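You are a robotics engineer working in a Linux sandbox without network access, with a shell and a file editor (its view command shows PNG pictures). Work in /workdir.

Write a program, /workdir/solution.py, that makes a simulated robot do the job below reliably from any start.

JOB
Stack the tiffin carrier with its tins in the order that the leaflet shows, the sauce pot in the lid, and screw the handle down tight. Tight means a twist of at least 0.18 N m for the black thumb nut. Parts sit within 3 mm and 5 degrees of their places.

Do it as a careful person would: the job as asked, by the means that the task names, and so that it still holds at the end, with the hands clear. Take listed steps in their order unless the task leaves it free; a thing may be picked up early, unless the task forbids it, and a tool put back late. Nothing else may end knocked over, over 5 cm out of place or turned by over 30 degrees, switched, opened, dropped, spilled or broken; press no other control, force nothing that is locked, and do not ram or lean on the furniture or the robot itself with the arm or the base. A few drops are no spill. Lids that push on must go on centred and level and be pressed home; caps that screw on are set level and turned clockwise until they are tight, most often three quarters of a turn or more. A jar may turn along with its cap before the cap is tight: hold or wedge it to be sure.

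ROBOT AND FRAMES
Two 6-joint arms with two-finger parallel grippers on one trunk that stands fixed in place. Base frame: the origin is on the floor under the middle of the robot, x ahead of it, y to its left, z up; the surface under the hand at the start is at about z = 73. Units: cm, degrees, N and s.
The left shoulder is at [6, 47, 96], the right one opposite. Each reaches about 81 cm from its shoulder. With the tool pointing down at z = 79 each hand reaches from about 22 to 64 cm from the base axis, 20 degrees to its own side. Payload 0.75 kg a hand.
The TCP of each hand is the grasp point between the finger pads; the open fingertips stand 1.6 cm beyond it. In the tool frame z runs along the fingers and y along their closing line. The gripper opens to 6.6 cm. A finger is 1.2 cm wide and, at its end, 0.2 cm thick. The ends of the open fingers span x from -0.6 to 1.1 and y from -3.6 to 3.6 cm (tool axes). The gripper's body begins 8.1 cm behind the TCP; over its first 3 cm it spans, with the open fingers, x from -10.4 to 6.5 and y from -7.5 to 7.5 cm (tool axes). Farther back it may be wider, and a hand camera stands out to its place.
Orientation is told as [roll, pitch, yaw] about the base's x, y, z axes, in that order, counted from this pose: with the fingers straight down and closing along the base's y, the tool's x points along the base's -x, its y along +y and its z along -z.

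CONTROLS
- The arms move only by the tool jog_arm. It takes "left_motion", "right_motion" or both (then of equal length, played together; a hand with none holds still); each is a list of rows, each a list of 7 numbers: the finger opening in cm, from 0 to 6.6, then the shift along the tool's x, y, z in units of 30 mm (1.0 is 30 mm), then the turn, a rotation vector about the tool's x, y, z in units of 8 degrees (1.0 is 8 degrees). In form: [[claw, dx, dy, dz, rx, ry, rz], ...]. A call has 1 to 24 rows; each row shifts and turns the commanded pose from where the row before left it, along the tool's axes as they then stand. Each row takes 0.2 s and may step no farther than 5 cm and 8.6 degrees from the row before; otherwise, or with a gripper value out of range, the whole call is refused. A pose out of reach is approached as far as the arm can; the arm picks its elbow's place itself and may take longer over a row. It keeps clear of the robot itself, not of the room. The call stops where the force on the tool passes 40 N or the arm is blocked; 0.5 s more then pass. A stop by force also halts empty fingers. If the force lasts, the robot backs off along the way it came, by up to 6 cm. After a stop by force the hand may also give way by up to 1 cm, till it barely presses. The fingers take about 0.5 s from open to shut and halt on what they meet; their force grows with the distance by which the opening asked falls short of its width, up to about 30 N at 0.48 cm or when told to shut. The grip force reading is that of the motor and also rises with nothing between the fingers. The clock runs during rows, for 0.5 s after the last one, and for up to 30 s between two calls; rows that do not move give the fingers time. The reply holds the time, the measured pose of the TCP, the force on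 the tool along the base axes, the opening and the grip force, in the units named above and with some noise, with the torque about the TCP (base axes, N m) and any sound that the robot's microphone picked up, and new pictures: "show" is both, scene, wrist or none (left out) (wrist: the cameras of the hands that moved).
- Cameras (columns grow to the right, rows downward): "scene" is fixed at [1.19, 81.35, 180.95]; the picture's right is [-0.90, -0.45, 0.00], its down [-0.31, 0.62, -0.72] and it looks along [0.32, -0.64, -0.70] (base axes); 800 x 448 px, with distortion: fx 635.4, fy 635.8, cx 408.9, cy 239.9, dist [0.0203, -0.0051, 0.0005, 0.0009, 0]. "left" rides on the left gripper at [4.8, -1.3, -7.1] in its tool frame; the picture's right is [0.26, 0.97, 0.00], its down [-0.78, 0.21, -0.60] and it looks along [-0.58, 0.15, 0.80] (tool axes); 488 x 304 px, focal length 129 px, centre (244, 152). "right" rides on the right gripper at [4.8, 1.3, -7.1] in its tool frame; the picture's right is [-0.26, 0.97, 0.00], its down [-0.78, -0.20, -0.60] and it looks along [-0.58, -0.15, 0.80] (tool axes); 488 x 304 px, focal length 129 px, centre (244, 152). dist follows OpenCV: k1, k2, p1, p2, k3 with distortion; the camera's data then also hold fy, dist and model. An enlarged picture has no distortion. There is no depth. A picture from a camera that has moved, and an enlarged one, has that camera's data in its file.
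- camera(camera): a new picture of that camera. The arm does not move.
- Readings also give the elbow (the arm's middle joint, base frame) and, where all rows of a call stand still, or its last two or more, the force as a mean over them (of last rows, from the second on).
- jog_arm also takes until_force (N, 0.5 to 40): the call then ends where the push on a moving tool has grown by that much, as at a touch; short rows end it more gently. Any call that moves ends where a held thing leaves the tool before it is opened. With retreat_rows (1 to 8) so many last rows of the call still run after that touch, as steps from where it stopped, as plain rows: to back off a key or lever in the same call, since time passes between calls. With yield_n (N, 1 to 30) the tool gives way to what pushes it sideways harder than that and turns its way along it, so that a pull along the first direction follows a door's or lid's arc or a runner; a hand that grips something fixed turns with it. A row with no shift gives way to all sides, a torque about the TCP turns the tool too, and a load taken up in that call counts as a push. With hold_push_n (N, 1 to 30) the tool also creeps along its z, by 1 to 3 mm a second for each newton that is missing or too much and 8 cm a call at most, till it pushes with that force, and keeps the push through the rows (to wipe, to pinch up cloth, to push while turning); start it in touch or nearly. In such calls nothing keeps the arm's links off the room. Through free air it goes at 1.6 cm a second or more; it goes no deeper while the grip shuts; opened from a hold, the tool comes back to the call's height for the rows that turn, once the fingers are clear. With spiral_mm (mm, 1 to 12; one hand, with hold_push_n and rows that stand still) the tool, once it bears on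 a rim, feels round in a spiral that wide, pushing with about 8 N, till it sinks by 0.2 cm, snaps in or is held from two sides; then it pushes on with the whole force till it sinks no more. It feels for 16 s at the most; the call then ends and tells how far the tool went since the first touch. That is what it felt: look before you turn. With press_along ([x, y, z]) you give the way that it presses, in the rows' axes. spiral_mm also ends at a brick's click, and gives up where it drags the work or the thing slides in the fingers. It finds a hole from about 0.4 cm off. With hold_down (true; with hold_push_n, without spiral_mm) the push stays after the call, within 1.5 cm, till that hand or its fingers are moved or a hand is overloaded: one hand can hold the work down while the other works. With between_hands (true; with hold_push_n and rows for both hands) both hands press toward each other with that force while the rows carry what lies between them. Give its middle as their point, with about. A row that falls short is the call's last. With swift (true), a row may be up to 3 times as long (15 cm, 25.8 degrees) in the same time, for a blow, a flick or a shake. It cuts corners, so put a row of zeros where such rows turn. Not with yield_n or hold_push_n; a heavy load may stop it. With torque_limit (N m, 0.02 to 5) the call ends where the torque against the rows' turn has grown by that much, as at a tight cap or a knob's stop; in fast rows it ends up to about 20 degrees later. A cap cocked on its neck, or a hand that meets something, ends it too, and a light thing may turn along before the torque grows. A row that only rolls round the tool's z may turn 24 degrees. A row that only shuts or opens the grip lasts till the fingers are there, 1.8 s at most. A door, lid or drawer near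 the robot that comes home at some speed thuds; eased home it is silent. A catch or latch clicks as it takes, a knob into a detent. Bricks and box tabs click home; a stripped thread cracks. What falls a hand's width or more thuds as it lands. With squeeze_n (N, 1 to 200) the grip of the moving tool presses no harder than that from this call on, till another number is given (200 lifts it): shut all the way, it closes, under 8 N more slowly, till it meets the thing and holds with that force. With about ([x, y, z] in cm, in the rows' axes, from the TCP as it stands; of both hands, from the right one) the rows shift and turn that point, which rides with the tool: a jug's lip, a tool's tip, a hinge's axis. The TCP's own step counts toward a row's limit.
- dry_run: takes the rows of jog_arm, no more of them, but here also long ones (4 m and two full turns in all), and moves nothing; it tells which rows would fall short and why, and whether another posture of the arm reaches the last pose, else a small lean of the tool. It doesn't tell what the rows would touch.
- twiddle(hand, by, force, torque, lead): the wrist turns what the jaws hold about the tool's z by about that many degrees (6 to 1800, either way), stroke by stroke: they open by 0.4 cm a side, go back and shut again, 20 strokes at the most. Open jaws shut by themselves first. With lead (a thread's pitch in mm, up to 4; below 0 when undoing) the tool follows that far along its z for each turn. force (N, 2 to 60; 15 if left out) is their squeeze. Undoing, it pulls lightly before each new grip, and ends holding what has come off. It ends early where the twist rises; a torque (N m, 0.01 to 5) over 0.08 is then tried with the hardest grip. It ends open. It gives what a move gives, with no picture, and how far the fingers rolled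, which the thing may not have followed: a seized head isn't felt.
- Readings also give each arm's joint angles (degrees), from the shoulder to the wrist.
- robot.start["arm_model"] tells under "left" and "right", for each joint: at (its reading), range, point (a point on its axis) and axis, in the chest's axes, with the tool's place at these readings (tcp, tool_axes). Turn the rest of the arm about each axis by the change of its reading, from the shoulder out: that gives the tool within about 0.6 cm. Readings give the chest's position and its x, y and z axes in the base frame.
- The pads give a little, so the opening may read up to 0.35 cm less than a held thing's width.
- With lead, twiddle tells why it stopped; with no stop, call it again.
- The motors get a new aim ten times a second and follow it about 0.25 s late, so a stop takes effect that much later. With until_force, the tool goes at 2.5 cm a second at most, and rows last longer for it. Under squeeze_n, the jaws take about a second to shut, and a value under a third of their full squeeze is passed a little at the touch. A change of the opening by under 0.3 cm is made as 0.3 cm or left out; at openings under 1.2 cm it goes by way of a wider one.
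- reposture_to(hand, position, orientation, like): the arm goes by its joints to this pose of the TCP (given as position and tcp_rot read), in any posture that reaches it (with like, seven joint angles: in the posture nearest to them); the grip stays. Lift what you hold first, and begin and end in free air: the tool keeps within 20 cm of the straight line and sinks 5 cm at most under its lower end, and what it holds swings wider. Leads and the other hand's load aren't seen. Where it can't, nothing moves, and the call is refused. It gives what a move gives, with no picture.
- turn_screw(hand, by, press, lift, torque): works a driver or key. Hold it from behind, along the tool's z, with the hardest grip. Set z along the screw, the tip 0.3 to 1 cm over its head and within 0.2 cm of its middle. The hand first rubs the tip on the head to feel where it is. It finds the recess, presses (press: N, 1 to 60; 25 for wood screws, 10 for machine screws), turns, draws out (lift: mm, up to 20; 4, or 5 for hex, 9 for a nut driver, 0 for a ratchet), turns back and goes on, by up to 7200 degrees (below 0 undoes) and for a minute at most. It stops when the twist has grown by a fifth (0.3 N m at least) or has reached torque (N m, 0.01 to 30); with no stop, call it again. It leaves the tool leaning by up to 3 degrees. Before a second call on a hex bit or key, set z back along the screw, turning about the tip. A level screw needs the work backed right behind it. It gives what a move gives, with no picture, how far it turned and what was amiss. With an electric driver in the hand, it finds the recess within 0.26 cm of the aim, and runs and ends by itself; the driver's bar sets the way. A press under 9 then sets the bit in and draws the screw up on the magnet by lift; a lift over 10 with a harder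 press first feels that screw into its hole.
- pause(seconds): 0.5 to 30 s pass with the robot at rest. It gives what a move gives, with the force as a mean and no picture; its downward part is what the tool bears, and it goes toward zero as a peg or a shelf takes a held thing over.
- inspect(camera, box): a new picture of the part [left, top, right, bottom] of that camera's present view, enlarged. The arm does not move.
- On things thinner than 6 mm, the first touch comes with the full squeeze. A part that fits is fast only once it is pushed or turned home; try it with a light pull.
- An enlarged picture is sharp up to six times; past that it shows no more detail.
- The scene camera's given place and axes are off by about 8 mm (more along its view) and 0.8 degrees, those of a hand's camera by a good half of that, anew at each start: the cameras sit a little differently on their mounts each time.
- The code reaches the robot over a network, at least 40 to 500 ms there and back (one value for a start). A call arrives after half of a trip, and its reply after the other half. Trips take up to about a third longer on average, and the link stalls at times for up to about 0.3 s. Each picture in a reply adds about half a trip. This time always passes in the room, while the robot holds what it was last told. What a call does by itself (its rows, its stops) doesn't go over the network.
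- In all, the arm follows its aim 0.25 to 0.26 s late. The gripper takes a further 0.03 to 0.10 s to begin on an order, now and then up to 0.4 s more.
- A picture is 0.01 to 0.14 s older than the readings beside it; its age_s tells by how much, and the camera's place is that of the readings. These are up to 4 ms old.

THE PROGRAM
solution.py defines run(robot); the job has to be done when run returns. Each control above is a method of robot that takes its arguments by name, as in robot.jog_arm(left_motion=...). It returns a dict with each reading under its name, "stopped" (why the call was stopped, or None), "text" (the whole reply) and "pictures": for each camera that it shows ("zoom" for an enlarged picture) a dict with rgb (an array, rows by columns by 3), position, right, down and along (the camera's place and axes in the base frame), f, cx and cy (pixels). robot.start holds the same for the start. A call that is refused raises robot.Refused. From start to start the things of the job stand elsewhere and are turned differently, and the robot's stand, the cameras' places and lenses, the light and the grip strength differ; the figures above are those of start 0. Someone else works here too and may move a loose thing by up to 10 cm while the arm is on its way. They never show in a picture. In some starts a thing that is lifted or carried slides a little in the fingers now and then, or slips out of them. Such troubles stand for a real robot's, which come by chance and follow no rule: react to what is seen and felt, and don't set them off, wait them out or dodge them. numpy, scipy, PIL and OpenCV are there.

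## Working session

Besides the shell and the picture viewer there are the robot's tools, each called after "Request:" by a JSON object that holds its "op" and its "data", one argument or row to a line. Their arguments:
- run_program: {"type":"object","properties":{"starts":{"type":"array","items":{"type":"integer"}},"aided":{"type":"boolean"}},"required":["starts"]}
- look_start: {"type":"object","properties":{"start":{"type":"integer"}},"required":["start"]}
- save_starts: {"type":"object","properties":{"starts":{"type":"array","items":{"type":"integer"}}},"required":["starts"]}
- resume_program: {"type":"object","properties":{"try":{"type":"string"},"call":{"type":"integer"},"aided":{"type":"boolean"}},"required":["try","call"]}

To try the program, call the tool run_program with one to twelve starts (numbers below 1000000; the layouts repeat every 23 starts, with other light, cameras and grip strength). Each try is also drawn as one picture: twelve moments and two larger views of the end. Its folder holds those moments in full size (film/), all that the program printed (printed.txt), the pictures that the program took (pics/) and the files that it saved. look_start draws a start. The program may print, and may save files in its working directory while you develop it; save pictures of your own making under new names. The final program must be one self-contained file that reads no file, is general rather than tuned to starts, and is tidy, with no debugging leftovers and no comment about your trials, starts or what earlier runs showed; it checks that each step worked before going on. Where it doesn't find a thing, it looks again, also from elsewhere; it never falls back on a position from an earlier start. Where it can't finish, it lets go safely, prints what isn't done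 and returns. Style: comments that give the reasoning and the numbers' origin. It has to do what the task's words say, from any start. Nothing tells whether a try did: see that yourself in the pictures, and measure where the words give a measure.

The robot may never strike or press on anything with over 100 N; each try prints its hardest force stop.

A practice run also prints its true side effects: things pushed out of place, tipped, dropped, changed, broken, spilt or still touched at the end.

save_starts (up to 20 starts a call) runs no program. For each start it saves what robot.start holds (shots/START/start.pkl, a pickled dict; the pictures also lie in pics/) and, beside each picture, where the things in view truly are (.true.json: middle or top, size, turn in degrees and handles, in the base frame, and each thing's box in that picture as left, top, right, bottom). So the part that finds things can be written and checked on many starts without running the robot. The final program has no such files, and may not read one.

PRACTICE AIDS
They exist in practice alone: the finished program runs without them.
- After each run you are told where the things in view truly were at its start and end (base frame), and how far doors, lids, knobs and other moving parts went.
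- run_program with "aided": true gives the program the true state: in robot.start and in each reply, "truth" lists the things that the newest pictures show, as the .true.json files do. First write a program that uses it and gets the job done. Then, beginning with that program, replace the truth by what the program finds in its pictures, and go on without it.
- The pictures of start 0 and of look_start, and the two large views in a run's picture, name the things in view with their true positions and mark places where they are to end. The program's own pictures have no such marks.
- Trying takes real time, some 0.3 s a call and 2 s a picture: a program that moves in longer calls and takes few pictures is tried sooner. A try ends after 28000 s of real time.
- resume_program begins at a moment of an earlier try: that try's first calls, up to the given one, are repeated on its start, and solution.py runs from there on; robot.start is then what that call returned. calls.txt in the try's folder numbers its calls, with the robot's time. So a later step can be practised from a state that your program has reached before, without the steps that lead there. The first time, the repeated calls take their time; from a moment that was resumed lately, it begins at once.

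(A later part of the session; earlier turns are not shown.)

```bash
cd /workdir && ls && ls src dev && wc -l src/* dev/*.py && cat src/1_geometry.py src/2_kinematics.py
```

```text
dev
pics
runs
shots
solution.py
src
start0
dev:
bl.py
cal.py
cal7.pkl
dims.py
e1.py
e2.py
e3.py
e4.py
e5.py
e6.py
em.py
fing.py
fr.py
harness.py
j.py
kin.py
lay.py
m.py
mk.sh
mont.py
off.py
ortho.py
t1.py
t2.py
t3.py
vis.py

src:
1_geometry.py
2_kinematics.py
3_shapes.py
4_pictures.py
5_world.py
6_finding.py
7_arm.py
8_room.py
9_job.py
9b_plans.py
   101 src/1_geometry.py
    95 src/2_kinematics.py
   181 src/3_shapes.py
   110 src/4_pictures.py
   131 src/5_world.py
   139 src/6_finding.py
   140 src/7_arm.py
    95 src/8_room.py
    85 src/9_job.py
   111 src/9b_plans.py
    16 dev/bl.py
    14 dev/cal.py
    65 dev/dims.py
     8 dev/e1.py
    48 dev/e2.py
    11 dev/e3.py
    27 dev/e4.py
    24 dev/e5.py
    21 dev/e6.py
    34 dev/em.py
    28 dev/fing.py
    18 dev/fr.py
    42 dev/harness.py
    35 dev/j.py
   125 dev/kin.py
     7 dev/lay.py
    10 dev/m.py
    16 dev/mont.py
    54 dev/off.py
    23 dev/ortho.py
    13 dev/t1.py
    14 dev/t2.py
     5 dev/t3.py
   180 dev/vis.py
  2026 total
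"""Stacks the tiffin carrier as the leaflet shows and screws its handle down."""
import copy
import functools
import itertools

import cv2
import numpy as np
from scipy import fft
from scipy.optimize import linear_sum_assignment
from scipy.spatial.transform import Rotation


class Trouble(Exception):
    """A step did not work; the text says which."""


# ---------------------------------------------------------------------------
# Geometry. Poses are 4 x 4 matrices; units are cm and degrees throughout.
# ---------------------------------------------------------------------------

RAD = np.pi / 180
UP = np.array([0., 0., 1.])


def shift(x=0., y=0., z=0.):
    pose = np.eye(4)
    pose[:3, 3] = x, y, z
    return pose


def _turn(degrees, i, j):
    pose = np.eye(4)
    pose[i, i] = pose[j, j] = np.cos(degrees * RAD)
    pose[j, i] = np.sin(degrees * RAD)
    pose[i, j] = -pose[j, i]
    return pose


def turn_x(degrees):
    return _turn(degrees, 1, 2)


def turn_y(degrees):
    return _turn(degrees, 2, 0)


def turn_z(degrees):
    return _turn(degrees, 0, 1)


def inv(pose):
    out = np.eye(4)
    out[:3, :3] = pose[:3, :3].T
    out[:3, 3] = -out[:3, :3] @ pose[:3, 3]
    return out


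def carry(pose, points):
    return np.asarray(points, float) @ pose[:3, :3].T + pose[:3, 3]


def from_vector(v):
    """The pose of six numbers: a shift and a rotation vector."""
    pose = shift(*v[:3])
    pose[:3, :3] = cv2.Rodrigues(np.asarray(v[3:], float) * RAD)[0]
    return pose


def to_vector(pose):
    return np.r_[pose[:3, 3], Rotation.from_matrix(pose[:3, :3]).as_rotvec() / RAD]


def twists(pose, points, axes):
    """How `pose` moves, in its own axes, per degree about each axis through each point."""
    linear = np.cross(axes, pose[:3, 3] - points) * RAD
    return np.c_[linear @ pose[:3, :3], axes @ pose[:3, :3]].T


def frame_twists(pose, frame):
    """How `pose` moves, in its own axes, per shift and turn in the axes of `frame`."""
    slides = np.r_[pose[:3, :3].T @ frame[:3, :3], np.zeros((3, 3))]
    return np.c_[slides, twists(pose, frame[:3, 3], frame[:3, :3].T)]


def heading(pose):
    return np.arctan2(pose[1, 0], pose[0, 0]) / RAD


def tilt(pose):
    return np.arccos(np.clip(pose[2, 2], -1, 1)) / RAD


def upright(pose):
    return shift(*pose[:3, 3]) @ turn_z(heading(pose))


def apart(a, b):
    """The distance between two poses as seen from above."""
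    return np.linalg.norm(a[:2, 3] - b[:2, 3])


# ---------------------------------------------------------------------------
# The arms' kinematics
# ---------------------------------------------------------------------------

DOWN = np.diag([-1., 1., -1., 1.])      # the tool's axes at roll = pitch = yaw = 0
FLANGE = turn_y(-90) @ DOWN
# Link lengths from the robot's arm_model: the elbow lies 30 above and 6 ahead
# of the shoulder, the wrist 30 beyond the elbow, the TCP 20 beyond the wrist.
UPPER, CRANK, FOREARM, HAND = 30., 6., 30., 20.
# The joints' ranges less a margin. The elbow and the wrist also stay 14
# degrees from straight, where a small step of the tool is a large one of a joint.
JOINT_LOW = np.array([-120., -95., 25., -165., 14., -168.])
JOINT_HIGH = np.array([120., 66., 170., 165., 120., 168.])


class Linkage:
    """An arm as its readings tell it, and the errors that put it elsewhere."""

    # Expected errors: six joint zeros (mostly in the wrist), the shoulder's place,
    # and the camera's place and aim on its mount, as the robot's data give them.
    SPREAD = np.array([.6, .6, .6, 2., 1.5, 2.3] + [.4] * 3 + [.4] * 3 + [.5] * 3)

    def __init__(self, shoulder, mount):
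        self.shoulder = np.asarray(shoulder, float)
        self.mount = mount
        self.errors, self._cache = np.zeros(15), {}

    def chain(self, q):
        """The tool's pose at joint angles q, with a point on each joint's axis and that axis."""
        waist = shift(*self.shoulder) @ turn_z(q[0]) @ turn_y(q[1])
        elbow = waist @ shift(CRANK, 0, UPPER) @ turn_y(q[2] - 90)
        wrist = elbow @ shift(FOREARM) @ turn_x(q[3]) @ turn_y(q[4])
        tool = wrist @ turn_x(q[5]) @ shift(HAND) @ FLANGE
        points = np.array([f[:3, 3] for f in (waist, waist, elbow, wrist, wrist, wrist)])
        axes = np.array([UP, waist[:3, 1], elbow[:3, 1], elbow[:3, 0], wrist[:3, 1], wrist[:3, 0]])
        return tool, points, axes

    def forward(self, q):
        return self.chain(q)[0]

    def joints(self, tool):
        """Joint angles for a tool pose, elbow up; beyond reach, those of the straight arm."""
        flange = tool[:3, :3] @ FLANGE[:3, :3].T
        wrist = tool[:3, 3] - HAND * flange[:, 0] - self.shoulder
        upper, crank = np.hypot(UPPER, CRANK), np.arctan2(CRANK, UPPER)
        span = np.clip(np.linalg.norm(wrist), 2., upper + FOREARM - 1e-6)
        rise = np.arctan2(wrist[2], np.hypot(wrist[0], wrist[1]))
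        rise += np.arccos((upper ** 2 + span ** 2 - FOREARM ** 2) / (2 * upper * span))
        bend = np.arccos((span ** 2 - upper ** 2 - FOREARM ** 2) / (2 * upper * FOREARM))
        q = np.array([np.arctan2(wrist[1], wrist[0]), np.pi / 2 - rise - crank, bend + crank]) / RAD
        m = (turn_z(q[0]) @ turn_y(q[1] + q[2] - 90))[:3, :3].T @ flange
        return np.r_[q, np.arctan2(m[1, 0], -m[2, 0]) / RAD, np.arccos(np.clip(m[0, 0], -1, 1)) / RAD,
                     np.arctan2(m[0, 1], m[0, 2]) / RAD]

    def slack(self, tool):
        """Degrees between a tool pose and the nearest joint limit; below 0 it is out of reach."""
        q = self.joints(tool)
        return min((q - JOINT_LOW).min(), (JOINT_HIGH - q).min())

    def _real(self, read):
        key = read.tobytes() + self.errors.tobytes()
        if key not in self._cache:
            q = self.joints(read)
            tool, points, axes = self.chain(q + self.errors[:6])
            if len(self._cache) > 500:
                self._cache.clear()
            self._cache[key] = shift(*self.errors[6:9]) @ tool @ inv(self.forward(q)) @ read, points, axes
        return self._cache[key]

    def true(self, read):
        """Where the tool really is when it reads so."""
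        return self._real(read)[0]

    def as_read(self, true):
        """What the tool reads when it really is there."""
        read = true
        for _ in range(3):
            read = read @ inv(self.true(read)) @ true
        return read

    def ease(self, true):
        """The slack with which the tool gets to a real pose."""
        too_far = np.linalg.norm(carry(true, [0, 0, -HAND]) - self.shoulder) > 63
        return -99. if too_far or self.slack(true) < -20 else self.slack(self.as_read(true))

    def lens(self):
        """The camera's real pose in the tool's frame."""
        return self.mount @ from_vector(self.errors[9:])

    def error_twists(self, pose, read):
        """How something at `pose` that rides on the tool moves with the first nine errors."""
        _, points, axes = self._real(read)
        return np.c_[twists(pose, points, axes), frame_twists(pose, np.eye(4))[:, :3]]
```

```bash
cd /workdir && cat src/3_shapes.py src/4_pictures.py
```

```text
# ---------------------------------------------------------------------------
# The parts' shapes. Sizes were measured in close-up pictures. Each part's
# origin is the middle of its underside, and x runs through its ears.
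# ---------------------------------------------------------------------------

def _between(start, step, low, high):
    """Where the lines start + t * step enter and leave the span from low to high."""
    step = np.where(np.abs(step) < 1e-9, 1e-9, step)
    a, b = (low - start) / step, (high - start) / step
    return np.minimum(a, b), np.maximum(a, b)


def _within(start, step, radius):
    """Where the lines start + t * step enter and leave a cylinder round the z axis."""
    a = (step[:, :2] ** 2).sum(1) + 1e-12
    b = (start[:, :2] * step[:, :2]).sum(1)
    square = b * b - a * ((start[:, :2] ** 2).sum(1) - radius ** 2)
    root = np.sqrt(np.maximum(square, 0))
    return np.where(square > 0, (-b - root) / a, 9.), np.where(square > 0, (-b + root) / a, -9.)


class Cylinder:
    """Upright, perhaps bored. `edges` names what shows: top, bottom, sides, hole, underside's hole."""

    def __init__(self, radius, low, high, x=0., bore=0., edges="tbsh"):
        self.radius, self.low, self.high, self.bore, self.edges = radius, low, high, bore, edges
        self.foot = np.array([x, 0., 0.])

    def lines(self, eye, step):
        """Points on the edges, about `step` apart, and the edges' directions there."""
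        for key, radius, z in (("t", self.radius, self.high), ("b", self.radius, self.low),
                               ("h", self.bore, self.high), ("u", self.bore, self.low)):
            if key in self.edges and radius:
                a = np.linspace(0, 2 * np.pi, int(6 + 2 * np.pi * radius / step), endpoint=False)
                yield (self.foot + np.c_[radius * np.cos(a), radius * np.sin(a), np.full_like(a, z)],
                       np.c_[-np.sin(a), np.cos(a), 0 * a])
        x, y, _ = eye - self.foot
        if "s" in self.edges and np.hypot(x, y) > self.radius:
            z = np.linspace(self.low, self.high, int(4 + (self.high - self.low) / step))[1:-1]
            for side in (1, -1):
                a = np.arctan2(y, x) + side * np.arccos(self.radius / np.hypot(x, y))
                yield (self.foot + self.radius * np.array([np.cos(a), np.sin(a), 0]) + np.outer(z, UP),
                       np.tile(UP, (len(z), 1)))

    def hides(self, points, eye, grow):
        start, step = points - self.foot, eye - points
        enter, leave = _between(start[:, 2], step[:, 2], self.low - grow, self.high + grow)
        a, b = _within(start, step, self.radius + grow)
        enter, leave = np.maximum(np.maximum(enter, a), 0), np.minimum(np.minimum(leave, b), 1)
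        a, b = _within(start, step, self.bore - grow) if self.bore > max(grow, 0) else (9., -9.)
        return (enter < leave) & ((enter < a) | (leave > b))

    def distance(self, points):
        r = np.linalg.norm(points[:, :2] - self.foot[:2], axis=1)
        side = np.maximum(r - self.radius, self.bore - r if self.bore else -9.)
        end = np.maximum(self.low - points[:, 2], points[:, 2] - self.high)
        return np.hypot(np.maximum(side, 0), np.maximum(end, 0))

    def raised(self, z, edges):
        return Cylinder(self.radius, self.low + z, self.high + z, self.foot[0], self.bore, edges)

    def skin(self):
        """Points on the side and the top, a centimetre apart at the most."""
        rings = [(self.radius, z) for z in np.linspace(self.low, self.high, int(2 + self.high - self.low))]
        rings += [(radius, self.high) for radius in np.arange(self.radius - 1, self.bore, -1)]
        return self.foot + [[radius * np.cos(a), radius * np.sin(a), z] for radius, z in rings
                            for a in np.linspace(0, 2 * np.pi, int(2 + 7 * radius), endpoint=False)]


class Block:
    """A box given by its spans in the frame `pose`. `edges` names the axes whose edges show."""

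    def __init__(self, x, y, z, pose=np.eye(4), edges="xyz"):
        spans = np.array([x, y, z], float)
        self.pose = pose @ shift(*spans.mean(1))
        self.half, self.edges = np.abs(spans[:, 1] - spans[:, 0]) / 2, edges

    def lines(self, eye, step):
        for axis, a, b in itertools.product(range(3), (1, -1), (1, -1)):
            if "xyz"[axis] in self.edges:
                t = np.linspace(-1, 1, int(4 + 2 * self.half[axis] / step))[1:-1]
                points = np.roll(np.c_[t, np.full_like(t, a), np.full_like(t, b)], axis, 1) * self.half
                yield carry(self.pose, points), np.tile(self.pose[:3, axis], (len(t), 1))

    def hides(self, points, eye, grow):
        start = carry(inv(self.pose), points)
        enter, leave = _between(start, carry(inv(self.pose), eye) - start, -self.half - grow, self.half + grow)
        return np.maximum(enter.max(1), 0) < np.minimum(leave.min(1), 1)

    def distance(self, points):
        return np.linalg.norm(np.maximum(np.abs(carry(inv(self.pose), points)) - self.half, 0), axis=1)

    def raised(self, z, edges):
        return Block(*np.c_[-self.half, self.half], shift(z=z) @ self.pose, edges)

    def skin(self, step=1.):
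        grid = itertools.product(*(np.linspace(-h, h, int(2 + 2 * h / step)) for h in self.half))
        return carry(self.pose, list(grid))


def outline(solids, eye, step, within=None):
    """The edge points of a shape that show from `eye`, with their directions."""
    found = [(p, d, np.full(len(p), i)) for i, solid in enumerate(solids) for p, d in solid.lines(eye, step)]
    points, directions, owner = (np.concatenate(column) for column in zip(*found))
    if within:
        keep = within(points)
        points, directions, owner = points[keep], directions[keep], owner[keep]
    keep = np.ones(len(points), bool)
    for i, solid in enumerate(solids):
        # Shrunk by 0.1 mm, a solid doesn't hide its own edges; where two solids meet there is no edge.
        keep &= ~solid.hides(points, eye, -.012) & ((owner == i) | (solid.distance(points) > .02))
    return points[keep], directions[keep]


BOARD_TOP = 73.8        # the table at 73, and 0.8 of board
TABLE_TOP = 73.
ROD_X, ROD_TOP = 7.4, 18.5
RODS = np.array([[ROD_X, 0, 0], [-ROD_X, 0, 0]])
TIN_RADIUS, TIN_HEIGHT = 5.49, 3.6


def ears(low, high, root, edges="x"):
    return [solid for s in (1, -1) for solid in (
        Cylinder(1.095, low, high, x=s * ROD_X, bore=.368),
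        Block((s * root, s * 6.8), (-.695, .695), (low, high), edges=edges))]


def handle_leg(s):
    foot = shift(s * 4.62, 0, .2) @ turn_y(-s * 23.6)
    return Block((-.2, .2), (-.69, .69), (0, 4.37), pose=foot, edges="z")


SHAPES = {
    "board": [Block((-44, 44), (-17, 17), (0, .8), edges="xy")],
    "frame": [Cylinder(.3, .7, ROD_TOP, x=x, edges="ts") for x in RODS[:, 0]]
             + [Cylinder(5.6, .4, .8, edges="t"), Block((-8.5, 8.5), (-1.1, 1.1), (.4, .8), edges="xy")],
    "tin": [Cylinder(TIN_RADIUS, .2, TIN_HEIGHT, bore=5.2, edges="tbs"), Cylinder(5.25, 0, 2., edges="")]
           + ears(2.28, 3.3, 5.4),
    "lid": [Cylinder(5.59, .12, .42), Cylinder(2.6, .3, 1.6, bore=2.27, edges="tsh")] + ears(.13, .9, 5.42, "xy"),
    "pot": [Cylinder(2.2, 0, 2.6, edges="bs"), Cylinder(2.23, 2.09, 2.6, edges="tb"), Cylinder(2.13, 1, 2.7, edges="t")],
    "handle": [Block((-3.1, 3.1), (-.82, .82), (3.85, 5.)), handle_leg(1), handle_leg(-1)] + ears(0, .41, 4.65),
    "nut": [Cylinder(1.3, .6, 2., bore=.32), Cylinder(.78, 0, .7, edges="bs")],
}

# A finger, as two convex pieces in the tool's frame with y counted from its pad:
# the tip's size is in the robot's data, the rest was measured in the hand's pictures.
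FINGER = [np.array([[x, y, z] for x, thick, z in piece for y in (0, thick)]) for piece in (
    [(1.1, .25, 1.6), (-.6, .25, 1.6), (1.9, 1.7, -3.5), (-3., 1.7, -6.)],
    [(1.8, 2., -3.), (2.9, 2.2, -3.8), (3.3, 2.2, -5.), (3.1, 2.2, -8.1), (-3., 2.2, -8.1), (-3., 2.2, -6.)])]


def fingers(gap):
    return [(piece + [0, gap / 2, 0]) * [1, side, 1] for piece in FINGER for side in (1, -1)]


@functools.lru_cache(None)
def hand_blocks(gap, side):
    """The hand as blocks in the tool's frame: the fingers in slices, their rail, motor and both cameras."""
    blocks = [Block((-2.8, 2.8), (-7.5, 7.5), (-11.2, -8.1)), Block((-3.2, 3.2), (-3.6, 3.6), (-23, -11)),
              Block((-10.4, -2), (-2.4, 2.4), (-13.5, -8.4)), Block((3, 6.5), (side * -.4, side * 3), (-10, -6.5))]
    for x, thick, z in (((-.8, 1.2), .45, (1.6, .9)), ((-1.3, 1.5), .85, (.9, -.5)),
                        ((-2.1, 1.9), 1.55, (-.5, -3)), ((-3, 3.3), 2.2, (-3, -8.1))):
        blocks += [Block(x, (s * gap / 2, s * (gap / 2 + thick)), z) for s in (1, -1)]
    return tuple(blocks)


@functools.lru_cache(None)
def skin(solids):
    return np.vstack([solid.skin() for solid in solids])


@functools.lru_cache(None)
def corners(blocks):
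    return np.vstack([block.skin(99) for block in blocks])


@functools.lru_cache(None)
def bounds(solids):
    return Block(*np.c_[skin(solids).min(0) - .1, skin(solids).max(0) + .1])


# ---------------------------------------------------------------------------
# Pictures, and fitting a shape to the edges in one
# ---------------------------------------------------------------------------

def camera_pose(data):
    u, _, v = np.linalg.svd(np.c_[data["right"], data["down"], data["along"]])
    pose = shift(*data["position"])
    pose[:3, :3] = u @ v
    return pose


class Picture:
    """A picture from a hand's camera, whole or enlarged."""

    def __init__(self, data, arm):
        self.rgb, self.f, self.arm, self.stance = data["rgb"], data["f"], arm, arm.stance
        self.centre = np.array([data["cx"], data["cy"]]) - .5
        self.read = camera_pose(data) @ inv(arm.mount)
        # The root evens out the grain between dark and bright parts.
        self.smooth = cv2.GaussianBlur(16 * np.sqrt(self.rgb.astype(np.float32) + 8), (0, 0), .8)
        self.free = self._beside_fingers(arm.gap)

    def _beside_fingers(self, gap):
        mask = np.zeros(self.rgb.shape[:2], np.uint8)
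        for piece in fingers(gap):
            corners = self.pixels(carry(inv(self.arm.lens()), piece))
            cv2.fillConvexPoly(mask, cv2.convexHull(corners.astype(np.int32)), 1)
        # A margin of 2.5 degrees covers what isn't known of the camera's mount.
        free = cv2.distanceTransform(1 - mask, cv2.DIST_L2, 3) > 2.5 * RAD * self.f
        free[:3] = free[-3:] = free[:, :3] = free[:, -3:] = False
        return free

    def camera(self):
        return self.arm.true(self.read) @ self.stance.pose @ self.arm.lens()

    def pixels(self, points):
        """The pixels of points given in the camera's frame."""
        return self.centre + self.f * points[:, :2] / np.maximum(points[:, 2:], .1)

    def shows(self, points):
        height, width = self.free.shape
        u, v = np.clip(self.pixels(points), 0, [width - 1, height - 1]).astype(int).T
        return (points[:, 2] > 1) & self.free[v, u]

    def project(self, pose, points, directions):
        """Edge points in the camera's frame, their pixels and the edges' normals in the picture."""
        points = carry(pose, points)
        pixels = self.pixels(points)
        along = self.pixels(points + .01 * directions @ pose[:3, :3].T) - pixels
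        along /= np.linalg.norm(along, axis=1, keepdims=True) + 1e-12
        return points, pixels, np.c_[-along[:, 1], along[:, 0]]

    def nearest_edges(self, pixels, normals, reach):
        """How far along each normal an edge lies, preferring strong and near ones, and a weight for it."""
        steps = np.arange(-reach - 2, reach + 2.1, .5)
        profile = 0
        for aside in (-1.2, 0, 1.2):
            line = (pixels + aside * normals[:, ::-1] * [1, -1])[:, None] + steps[:, None] * normals[:, None]
            profile += cv2.remap(self.smooth, line.astype(np.float32), None, cv2.INTER_LINEAR,
                                 borderMode=cv2.BORDER_REPLICATE) / 3
        slope = np.linalg.norm(profile[:, 2:] - profile[:, :-2], axis=2)
        before, here, after, steps = slope[:, :-2], slope[:, 1:-1], slope[:, 2:], steps[2:-2]
        peak = (here >= before) & (here > after) & (here > 2.5)     # the grain gives slopes up to about 2
        best = (peak * here / (here + 12) * np.exp(-.5 * (steps / (.6 * reach)) ** 2)).argmax(1)
        before, here, after, peak = (a[np.arange(len(best)), best] for a in (before, here, after, peak))
        offset = steps[best] + .25 * (before - after) / np.minimum(before - 2 * here + after, -1e-6)
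        return np.where(peak, offset, reach), peak * here / (here + 10)

    def fit(self, solids, pose, spread, reach, hidden=None):
        """Moves a shape, at `pose` in the camera's frame, onto the edges within `reach` pixels of it."""
        eye = inv(pose)[:3, 3]
        nearest = min(solid.distance(eye[None])[0] for solid in solids)
        points, directions = outline(solids, eye, max(2.5 * nearest / self.f, .03),
                                     lambda p: self.shows(carry(pose, p)))
        if hidden and len(points):
            keep = ~hidden(points)
            points, directions = points[keep], directions[keep]
        # One point to three pixels, so that a far edge counts for no more than it shows.
        keep = np.unique(self.pixels(carry(pose, points)) // 3, axis=0, return_index=True)[1]
        points, directions = points[keep], directions[keep]
        if len(points) < 12:
            return None
        moved, prior = np.zeros(6), np.diag(1 / np.square(spread))
        for limit in np.geomspace(max(reach, 2), 2, 4 + int(3 * np.log2(max(reach, 2) / 2))):
            pose = pose @ from_vector(step) if moved.any() else pose
            seen, pixels, normals = self.project(pose, points, directions)
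            offsets, weights = self.nearest_edges(pixels, normals, limit)
            across = np.c_[normals, -(normals * seen[:, :2]).sum(1) / seen[:, 2]] * self.f / seen[:, 2:]
            across = across @ pose[:3, :3]
            slopes = np.c_[across, np.cross(points, across) * RAD]
            step = np.zeros(6)
            for scale in (limit / 2, limit / 3, limit / 5, limit / 5):
                # An edge is found to about half a pixel; strays count less.
                weighted = slopes.T * weights / (1 + ((offsets - slopes @ step) / scale) ** 2) / .5 ** 2
                step = np.linalg.solve(weighted @ slopes + prior, weighted @ offsets - prior @ moved)
            moved += step + 1e-12
        match = np.mean((np.abs(offsets - slopes @ step) < .8) & (weights > 0))
        return Fit(self, pose, weighted @ slopes, weighted @ offsets, step, match, points)


class Fit:
    """What one picture tells of a shape's pose: a quadratic cost round `pose` in the camera's frame."""

    def __init__(self, picture, pose, information, pull, step, match, points):
        self.picture, self.pose, self.match, self.points = picture, pose, match, points
        self.information = information + 1e-3 * np.eye(6)
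        self.best = np.linalg.solve(self.information, pull + 1e-3 * step)
        self.found = pose @ from_vector(step)
```

```bash
cd /workdir && cat src/5_world.py
```

```text
# ---------------------------------------------------------------------------
# The world: the things' poses and the arms' errors, adjusted together to all
# that the pictures have shown. The joint readings repeat to a tenth of a
# millimetre but are off by millimetres and degrees; the pictures tell by how much.
# ---------------------------------------------------------------------------

# How far a pose may be from its first guess: shifts in cm and turns in degrees, in its own axes.
FLAT = np.array([3, 3, .03, .15, .15, 20])      # on the board
LOOSE = np.array([3, 3, .6, 15, 15, 20])        # over its edge, or not yet known
HELD = np.array([.4, .4, .4, 5, 5, 5])          # in the fingers
STANCE = np.array([.03, .03, .03, .06, .06, .06])       # a tool, beyond what its arm's fifteen errors explain


class Place:
    """A pose that holds for a while: where a thing stands, how it sits in a hand, or a tool's local error."""

    def __init__(self, pose, spread, hand=None):
        self.pose, self.guess, self.spread, self.hand = pose, pose.copy(), np.asarray(spread, float), hand


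class Thing:
    def __init__(self, name, kind, place=None):
        self.name, self.kind, self.place, self.solids = name, kind, place, tuple(SHAPES[kind])

    @property
    def pose(self):
        hand = self.place.hand
        return hand.tool @ self.place.pose if hand else self.place.pose


class Sighting:
    """A fit, with the weight that is left once its shared errors are allowed for."""

    def __init__(self, fit, place):
        self.pose, self.best, self.place, self.trust = fit.pose, fit.best, place, 1.
        picture, hand = fit.picture, place.hand
        self.viewer = (picture.arm, picture.read, picture.stance)
        self.holder = hand and (hand, hand.read, hand.stance)
        # The shapes hold to 0.15 mm. Blur shifts an outline by a quarter pixel, which reads as depth.
        ray = np.r_[inv(fit.pose)[:3, 3] - fit.points.mean(0), 0, 0, 0]
        size = np.sqrt(fit.points.var(0).sum())
        floor = np.diag([.015] * 3 + [.015 / size / RAD] * 3) ** 2
        floor += np.outer(ray, ray) * (ray @ ray) * (.25 / picture.f / size) ** 2
        self.information = np.linalg.inv(np.linalg.inv(fit.information) + floor)

    def linearise(self):
        """The misfit, and its slopes by all that it depends on."""
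        arm, read, stance = self.viewer
        tool, pose = arm.true(read) @ stance.pose, self.place.pose
        movers = [(-1, arm, read, stance, tool)]
        if self.place.hand is arm:
            pose, movers = tool @ pose, []
        elif self.holder:
            hand, read, stance = self.holder
            movers.append((1, hand, read, stance, hand.true(read) @ stance.pose))
            pose = movers[1][-1] @ pose
        camera = tool @ arm.lens()
        slopes = {self.place: np.eye(6), arm: np.c_[np.zeros((6, 9)), -frame_twists(pose, camera)]}
        for sign, mover, read, stance, frame in movers:
            slopes.setdefault(mover, np.zeros((6, 15)))[:, :9] = sign * mover.error_twists(pose, read)
            slopes[stance] = sign * frame_twists(pose, frame)
        return to_vector(inv(camera @ self.pose) @ pose) - self.best, slopes


class World:
    def __init__(self, arms):
        self.arms, self.things, self.board = arms, [], None
        self.sightings, self.lasting = [], None       # the first `lasting` sightings are kept for good

    def adjust(self, rounds=3):
        """Gauss-Newton over all errors and places; sightings that disagree with the rest lose weight."""
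        for turn in range(rounds):
            terms = [s.linearise() for s in self.sightings]
            places = [p for p in dict.fromkeys(p for _, slopes in terms for p in slopes) if p not in self.arms]
            spreads = [a.SPREAD for a in self.arms] + [p.spread for p in places]
            ends = np.cumsum([len(spread) for spread in spreads])
            index = dict(zip(self.arms + places, np.split(np.arange(ends[-1]), ends[:-1])))
            off = np.concatenate([a.errors for a in self.arms] + [to_vector(inv(p.guess) @ p.pose) for p in places])
            matrix = np.diag(np.concatenate(spreads) ** -2.)
            pull = -matrix @ off
            for sighting, (misfit, slopes) in zip(self.sightings, terms):
                if turn:
                    sighting.trust = 1 / (1 + misfit @ sighting.information @ misfit / 15)
                columns, slope = np.concatenate([index[p] for p in slopes]), np.hstack(list(slopes.values()))
                weighted = slope.T @ sighting.information * sighting.trust
                matrix[np.ix_(columns, columns)] += weighted @ slope
                pull[columns] -= weighted @ misfit
            step = np.linalg.solve(matrix, pull)
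            for arm in self.arms:
                arm.errors += step[index[arm]]
            for place in places:
                place.pose = place.pose @ from_vector(step[index[place]])

    def fit(self, picture, thing, doubt, pose=None):
        """Fits a thing that is within `doubt` cm of its pose (or of `pose`); other things may hide it."""
        camera = picture.camera()
        pose = thing.pose if pose is None else pose
        others = [(inv(o.pose), o.solids) for o in self.things if o not in (thing, self.board)]
        others += [(inv(arm.tool), arm.blocks()) for arm in self.arms
                   if arm is not picture.arm and picture.stance is picture.arm.stance]

        def hidden(points):
            covered = np.zeros(len(points), bool)
            for frame, solids in others:
                local, eye = carry(frame @ pose, points), carry(frame, camera[:3, 3])
                if bounds(solids).hides(local, eye, 0.).any():
                    for solid in solids:
                        covered |= solid.hides(local, eye, 0.)
            return covered

        spread = np.minimum(thing.place.spread + [0, 0, doubt, 2 * doubt, 2 * doubt, 0], np.repeat([1, 8], 3) * doubt)
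        reach = min(doubt * picture.f / np.linalg.norm(camera[:3, 3] - pose[:3, 3]), 30)
        return picture.fit(thing.solids, inv(camera) @ pose, spread, reach, hidden)

    def refine(self, pictures, things, doubts, least=.5):
        """Fits things in all pictures, ever more narrowly, and keeps the fits that match `least` of the outline."""
        if self.lasting:
            del self.sightings[self.lasting:-40]
        earlier = len(self.sightings)
        for doubt in doubts:
            fits = [(self.fit(picture, thing, doubt), thing) for thing in things for picture in pictures]
            fits = [(fit, thing) for fit, thing in fits if fit and fit.match >= least]
            self.sightings[earlier:] = [Sighting(fit, thing.place) for fit, thing in fits]
            self.adjust()
        return [fit for fit, _ in fits]

    def inside(self, points):
        """How far within the board's edge points lie, seen from above."""
        return ([44, 17] - np.abs(carry(inv(self.board.pose), points)[..., :2])).min(-1)
```

```bash
cd /workdir && cat src/6_finding.py src/7_arm.py
```

```text
# ---------------------------------------------------------------------------
# Finding things. The pictures are laid flat onto level planes; a thing is where
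# its edges and its colours, each at its own height, agree with them.
# ---------------------------------------------------------------------------

CELL = .25
CORNER = np.array([10., -80.])          # the map spans what the arms can reach
MAP_SIZE = (288, 576)
BOARD_BLUE = np.array([100., 138., 175.])       # the board in neutral light, for the white balance
TIN_COLOURS = ("green", "red", "white", "yellow")


def paints(rgb):
    """How much each pixel of a white-balanced picture looks like each paint, from 0 to 1."""
    r, g, b = np.moveaxis(rgb, -1, 0)
    top = np.maximum(np.maximum(r, g), b) + 10

    def above(value, level, width):
        return np.clip((value - level) / width + .5, 0, 1)

    bright = above(top, 105, 40)
    return {"blue": above((b - r) / top, .2, .1) * above((b - g) / top, .08, .08) * above(top, 60, 20),
            "green": above((g - np.maximum(r, b)) / top, .08, .12),
            "red": above((r - np.maximum(g, b)) / top, .25, .2) * above((b - g) / top, -.16, .12),
            "yellow": above((g - b) / top, .25, .2) * above((g - r) / top, -.33, .1) * above((r - g) / top, 0, .1),
            "white": (1 - above((top - np.minimum(np.minimum(r, g), b)) / top, .24, .14)) * bright,
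            "black": 1 - bright}


def balance(pictures):
    """Gives each picture the colours it would have in neutral light, going by the blue board."""
    for arm in {p.arm for p in pictures}:
        own = np.vstack([p.rgb[p.free] for p in pictures if p.arm is arm]).astype(np.float32)
        blue = own[(own[:, 2] > 1.25 * own[:, 0]) & (own[:, 2] > 50)]
        if len(blue) < 500:
            raise Trouble("the board is not in view")
        arm.gain = (BOARD_BLUE / np.median(blue, axis=0)).astype(np.float32)


class Map:
    """Some pictures, laid flat at any height and merged, the nearer view counting more."""

    def __init__(self, pictures):
        self.pictures, self.layers = pictures, {}

    def layer(self, z):
        if z not in self.layers:
            x, y = np.indices(MAP_SIZE).reshape(2, -1) * CELL + CORNER[:, None]
            total, sums = 1e-6, {}
            for picture in self.pictures:
                points = carry(inv(picture.camera()), np.c_[x, y, np.full_like(x, z)])
                lookup = picture.pixels(points).reshape(*MAP_SIZE, 2).astype(np.float32)
                weight = (picture.shows(points) * (30 / np.linalg.norm(points, axis=1)) ** 4).reshape(MAP_SIZE)
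                flat = cv2.remap(picture.smooth, lookup, None, cv2.INTER_LINEAR)
                # Edges as complex numbers of twice their direction: both signs of a step add up, clutter cancels.
                edge = ((cv2.Sobel(flat, -1, 0, 1) + 1j * cv2.Sobel(flat, -1, 1, 0)) ** 2).sum(2) / 64
                fields = paints(cv2.remap(picture.rgb, lookup, None, cv2.INTER_LINEAR) * picture.arm.gain)
                fields["edge"] = edge / (np.abs(edge) + 5 ** 2)
                total = total + weight
                sums = {key: sums.get(key, 0) + weight * field for key, field in fields.items()}
            self.layers[z] = {key: fft.fft2((value / total).astype(np.complex64)) for key, value in sums.items()}
        return self.layers[z]

    def match(self, marks):
        """For each cell, the weighted sum of the fields under marks (field, point, weight) set off from it."""
        total = 0
        for field, points, weights in marks:
            heights = np.round(points[:, 2] / .8) * .8 + TABLE_TOP
            for z in np.unique(heights):
                kernel = np.zeros(MAP_SIZE, np.complex64)
                cells = np.round(points[heights == z, :2] / CELL).astype(int)
                np.add.at(kernel, tuple(cells.T), weights[heights == z])
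                total = total + self.layer(z)[field] * fft.fft2(kernel).conj()
        return fft.ifft2(total).real


def patch(x, y, z, inside=lambda x, y: True):
    return np.array([[a, b, z] for a in np.arange(*x, CELL) for b in np.arange(*y, CELL) if inside(a, b)])


def ring(inner, outer, z, x=0.):
    return patch((-outer, outer), (-outer, outer), z, lambda a, b: inner <= np.hypot(a, b) <= outer) + [x, 0, 0]


@functools.lru_cache(None)
def looks(kind, colour):
    """The colours by which a part is known from above: (paint, points, weight)."""
    def both_ears(z):
        return np.vstack([ring(.5, .95, z, x) for x in RODS[:, 0]])

    if kind == "tin":
        return [(colour, both_ears(3.3), .7), (colour, ring(5.1, 5.45, 3.6), .3)]
    return {"lid": [("green", ring(0, 5.2, .4), .7), ("green", both_ears(.9), .3)],
            "frame": [("white", ring(0, 5.2, .8), .7), ("white", both_ears(.8), .3), ("white", ring(6.3, 7, .8), -.5)],
            "pot": [("white", ring(0, 1.9, 2.7), .6)],
            "handle": [("black", patch((-2.75, 2.8), (-.5, .6), 4.6), .7), ("white", both_ears(.4), .3)],
            "nut": [("black", ring(.4, 1., 1.3), 1.), ("black", ring(2., 2.6, 1.3), -1.)]}[kind]


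def search(chart, kind, colour=None, rest=np.eye(4)):
    """The best score of a part in each cell of the map, and the heading that gives it."""
    rest = shift(z=BOARD_TOP - TABLE_TOP) @ rest
    points, directions = outline(SHAPES[kind], carry(inv(rest), [0, 0, 1e3]), CELL,
                                 lambda p: p[:, 2] < 6)     # the rods' tips are too small to count
    best, headings = np.full(MAP_SIZE, -9.), np.zeros(MAP_SIZE)
    for angle in [0] if kind in ("pot", "nut") else range(0, 180, 4):
        pose = turn_z(angle) @ rest
        along = directions @ pose[:3, :3].T
        marks = [("edge", carry(pose, points), -(along[:, 0] + 1j * along[:, 1]) ** 2 / len(points))]
        marks += [(paint, carry(pose, where), np.full(len(where), weight / len(where)))
                  for paint, where, weight in looks(kind, colour)]
        score = chart.match(marks)
        headings[score > best] = angle
        best = np.maximum(best, score)
    return best, headings


def find_board(pictures):
    chart = Map(pictures)
    blue = fft.ifft2(chart.layer(BOARD_TOP)["blue"]).real > .5
    blue = cv2.morphologyEx(blue.astype(np.uint8), cv2.MORPH_OPEN, np.ones((7, 7), np.uint8))
    if blue.sum() * CELL ** 2 < 1000:       # a third of its area
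        raise Trouble("the board is not in view")
    centre, (width, length), angle = cv2.minAreaRect(np.argwhere(blue).astype(np.float32))
    return shift(*(CORNER + CELL * np.array(centre)), TABLE_TOP) @ turn_z(angle + 90 * (length > width))


def board_only(picture):
    """The picture with nothing left in it but the board's silhouette, so that no other edge can be taken for it."""
    blue = (paints(picture.rgb * picture.arm.gain)["blue"] > .5) & picture.free
    blue = cv2.morphologyEx(blue.astype(np.uint8), cv2.MORPH_OPEN, np.ones((5, 5), np.uint8))
    plain = copy.copy(picture)
    plain.smooth = np.zeros_like(picture.smooth)
    if blue.any():
        cv2.fillConvexPoly(plain.smooth, cv2.convexHull(cv2.findNonZero(blue)), (99, 99, 99))
    plain.smooth = cv2.GaussianBlur(plain.smooth, (0, 0), 1.5)
    return plain


# ---------------------------------------------------------------------------
# Moving an arm
# ---------------------------------------------------------------------------

OPEN = 6.6
# Friction holds each joint until its command is this far ahead (degrees, measured on the arms).
PLAY = np.array([.15, .8, .35, .18, .22, .15])


class Stopped(Trouble):
    """The robot ended a move early."""


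def between(a, b, step, turn):
    """Poses from a (left out) to b on a straight line, `step` cm and `turn` degrees apart at the most."""
    way = to_vector(inv(a) @ b)
    count = int(max(np.linalg.norm(way[:3]) / step, np.linalg.norm(way[3:]) / turn)) + 1
    return [a @ from_vector(way * i / count) for i in range(1, count + 1)]


class Arm(Linkage):
    """One arm. `read` is its reading, `aim` its command, and `tool` where it really is."""

    def __init__(self, robot, name):
        self.robot, self.name, self.side = robot, name, 1 if name == "right" else -1
        start = robot.start
        self.stance_began = shift()
        self.note(start)
        self.aim, self.claw, self.gain = self.read, self.gap, np.ones(3, np.float32)
        self.play, self.synced = np.zeros(6), False
        super().__init__(np.add(start["chest position"], start["arm_model"][name]["point"][1]),
                         inv(self.read) @ camera_pose(start["pictures"][name]))

    def note(self, reply):
        self.read = shift(*reply[self.name + "_position"])
        self.read[:3, :3] = Rotation.from_euler("xyz", reply[self.name + "_tcp_rot"], degrees=True).as_matrix()
        self.read = self.read @ DOWN
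        self.gap, self.force = reply[self.name + "_finger_gap"], np.array(reply[self.name + "_ft_force"])
        self.reply = reply
        # The tool's local error changes little within a few centimetres.
        if (np.abs(to_vector(inv(self.stance_began) @ self.read)) > [5, 5, 5, 12, 12, 12]).any():
            self.stance, self.stance_began = Place(shift(), STANCE), self.read

    @property
    def tool(self):
        return self.true(self.read) @ self.stance.pose

    def blocks(self, gap=None):
        return hand_blocks(round(self.gap if gap is None else gap, 1), self.side)

    def send(self, aims, **options):
        """Commands one row for each pose."""
        for first in range(0, len(aims), 24):
            path = [self.aim] + aims[first:first + 24]
            rows = [[self.claw, *(to_vector(inv(a) @ b) / [3, 3, 3, 8, 8, 8]).tolist()] for a, b in zip(path, path[1:])]
            self.note(self.robot.jog_arm(**{self.name + "_motion": rows}, **options))
            self.aim = path[-1]
            for step in np.diff([self.joints(pose) for pose in path], axis=0):
                self.play = np.clip(self.play + step, -PLAY, PLAY)
            if self.reply["stopped"]:
                self.aim, self.play, self.synced = self.read, np.zeros(6), False
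                raise Stopped(f"the {self.name} arm stopped: {self.reply['stopped']}")

    def sync(self):
        """Rows are steps from a command that no reading tells. A move by joints sets it to a known pose."""
        if not self.synced:
            angles = Rotation.from_matrix((self.aim @ DOWN)[:3, :3]).as_euler("xyz", degrees=True)
            self.note(self.robot.reposture_to(hand=self.name, position=self.aim[:3, 3].tolist(),
                                              orientation=angles.tolist()))
            self.synced = True

    def follow(self, angles, **options):
        """Goes through joint readings. The command leads each joint by its sag and, while it turns, its play."""
        now = self.joints(self.read)
        sag = self.joints(self.aim) - self.play - now
        way = np.clip(np.diff([now, *angles], axis=0) / .06, -1, 1)
        self.send([self.forward(q + sag + lead) for q, lead in zip(angles, way * PLAY)], **options)

    def move(self, goal, step=1., **options):
        poses = between(self.read, self.as_read(goal @ inv(self.stance.pose)), step, min(4 * step, 6))
        self.follow([self.joints(pose) for pose in poses], **options)

    def nudge(self, turns):
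        """Turns some joints a little, and leaves the others at rest in the middle of their play."""
        self.follow([self.joints(self.read) + turns])

    def miss(self, goal, at=np.eye(4)):
        """How far a frame `at` on the tool is from where `goal` wants it: a shift and a turn, in the base's axes."""
        now, wanted = self.tool @ at, goal @ at
        return np.r_[wanted[:3, 3] - now[:3, 3], to_vector(wanted @ inv(now))[3:]]

    def settle(self, goal, within=.15, tries=5, step=1.):
        """Moves, and moves again by what friction and sag have left over."""
        for _ in range(tries):
            self.move(goal, step)
            miss = self.miss(goal)
            if np.linalg.norm(miss[:3]) < within and np.linalg.norm(miss[3:]) < 5 * within:
                break
        return np.linalg.norm(miss[:3])

    def trim(self, goal, points, within, tries=12):
        """Brings points on the tool over their places at `goal`, by the wrist alone; returns the worst miss.

        The joints stick and slip by some tenths of a degree, which is least harm at the wrist.
        Each try lands anew, and a joint that is near enough is left alone.
        """
        for attempt in range(tries + 1):
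            now = carry(self.tool, points)
            miss = (carry(goal, points) - now)[:, :2]
            worst = np.linalg.norm(miss, axis=1).max()
            if worst < within * (1 + attempt / tries) or attempt == tries:
                return worst
            _, pivots, axes = self.chain(self.joints(self.read))
            effect = np.array([np.cross(axes[j], now - pivots[j])[:, :2].ravel() * RAD for j in (3, 4, 5)]).T
            turns = np.linalg.solve(effect.T @ effect + 1e-4 * np.eye(3), effect.T @ miss.ravel())
            size = np.abs(effect * turns).max(0)
            self.nudge(np.r_[0, 0, 0, turns * (size >= min(.6 * within, size.max()))])

    def grip(self, opening, **options):
        self.claw = float(opening)
        self.send([self.aim] * 3, **options)

    def picture(self):
        return Picture(self.robot.camera(camera=self.name)["pictures"][self.name], self)

    def zoom(self, whole, point, radius):
        """An enlarged picture of what lies within `radius` cm of a point, or None if that is out of view."""
        point = carry(inv(whole.camera()), [point])
        size = np.array(whole.rgb.shape[1::-1])
        middle = whole.pixels(point)[0]
        if point[0, 2] < 1 or (middle < 0).any() or (middle > size).any():
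            return None
        # Away from the picture's middle the wide lens stretches things by 1 / cos^2 of the angle.
        pixels = radius * whole.f * np.linalg.norm(point) / point[0, 2] ** 2
        half = size / 2 * np.clip(2 * pixels / size[1], 1 / 6, 1)
        middle = np.clip(middle, half, size - half)
        reply = self.robot.inspect(camera=self.name, box=np.r_[middle - half, middle + half].tolist())
        return Picture(reply["pictures"]["zoom"], self)
```

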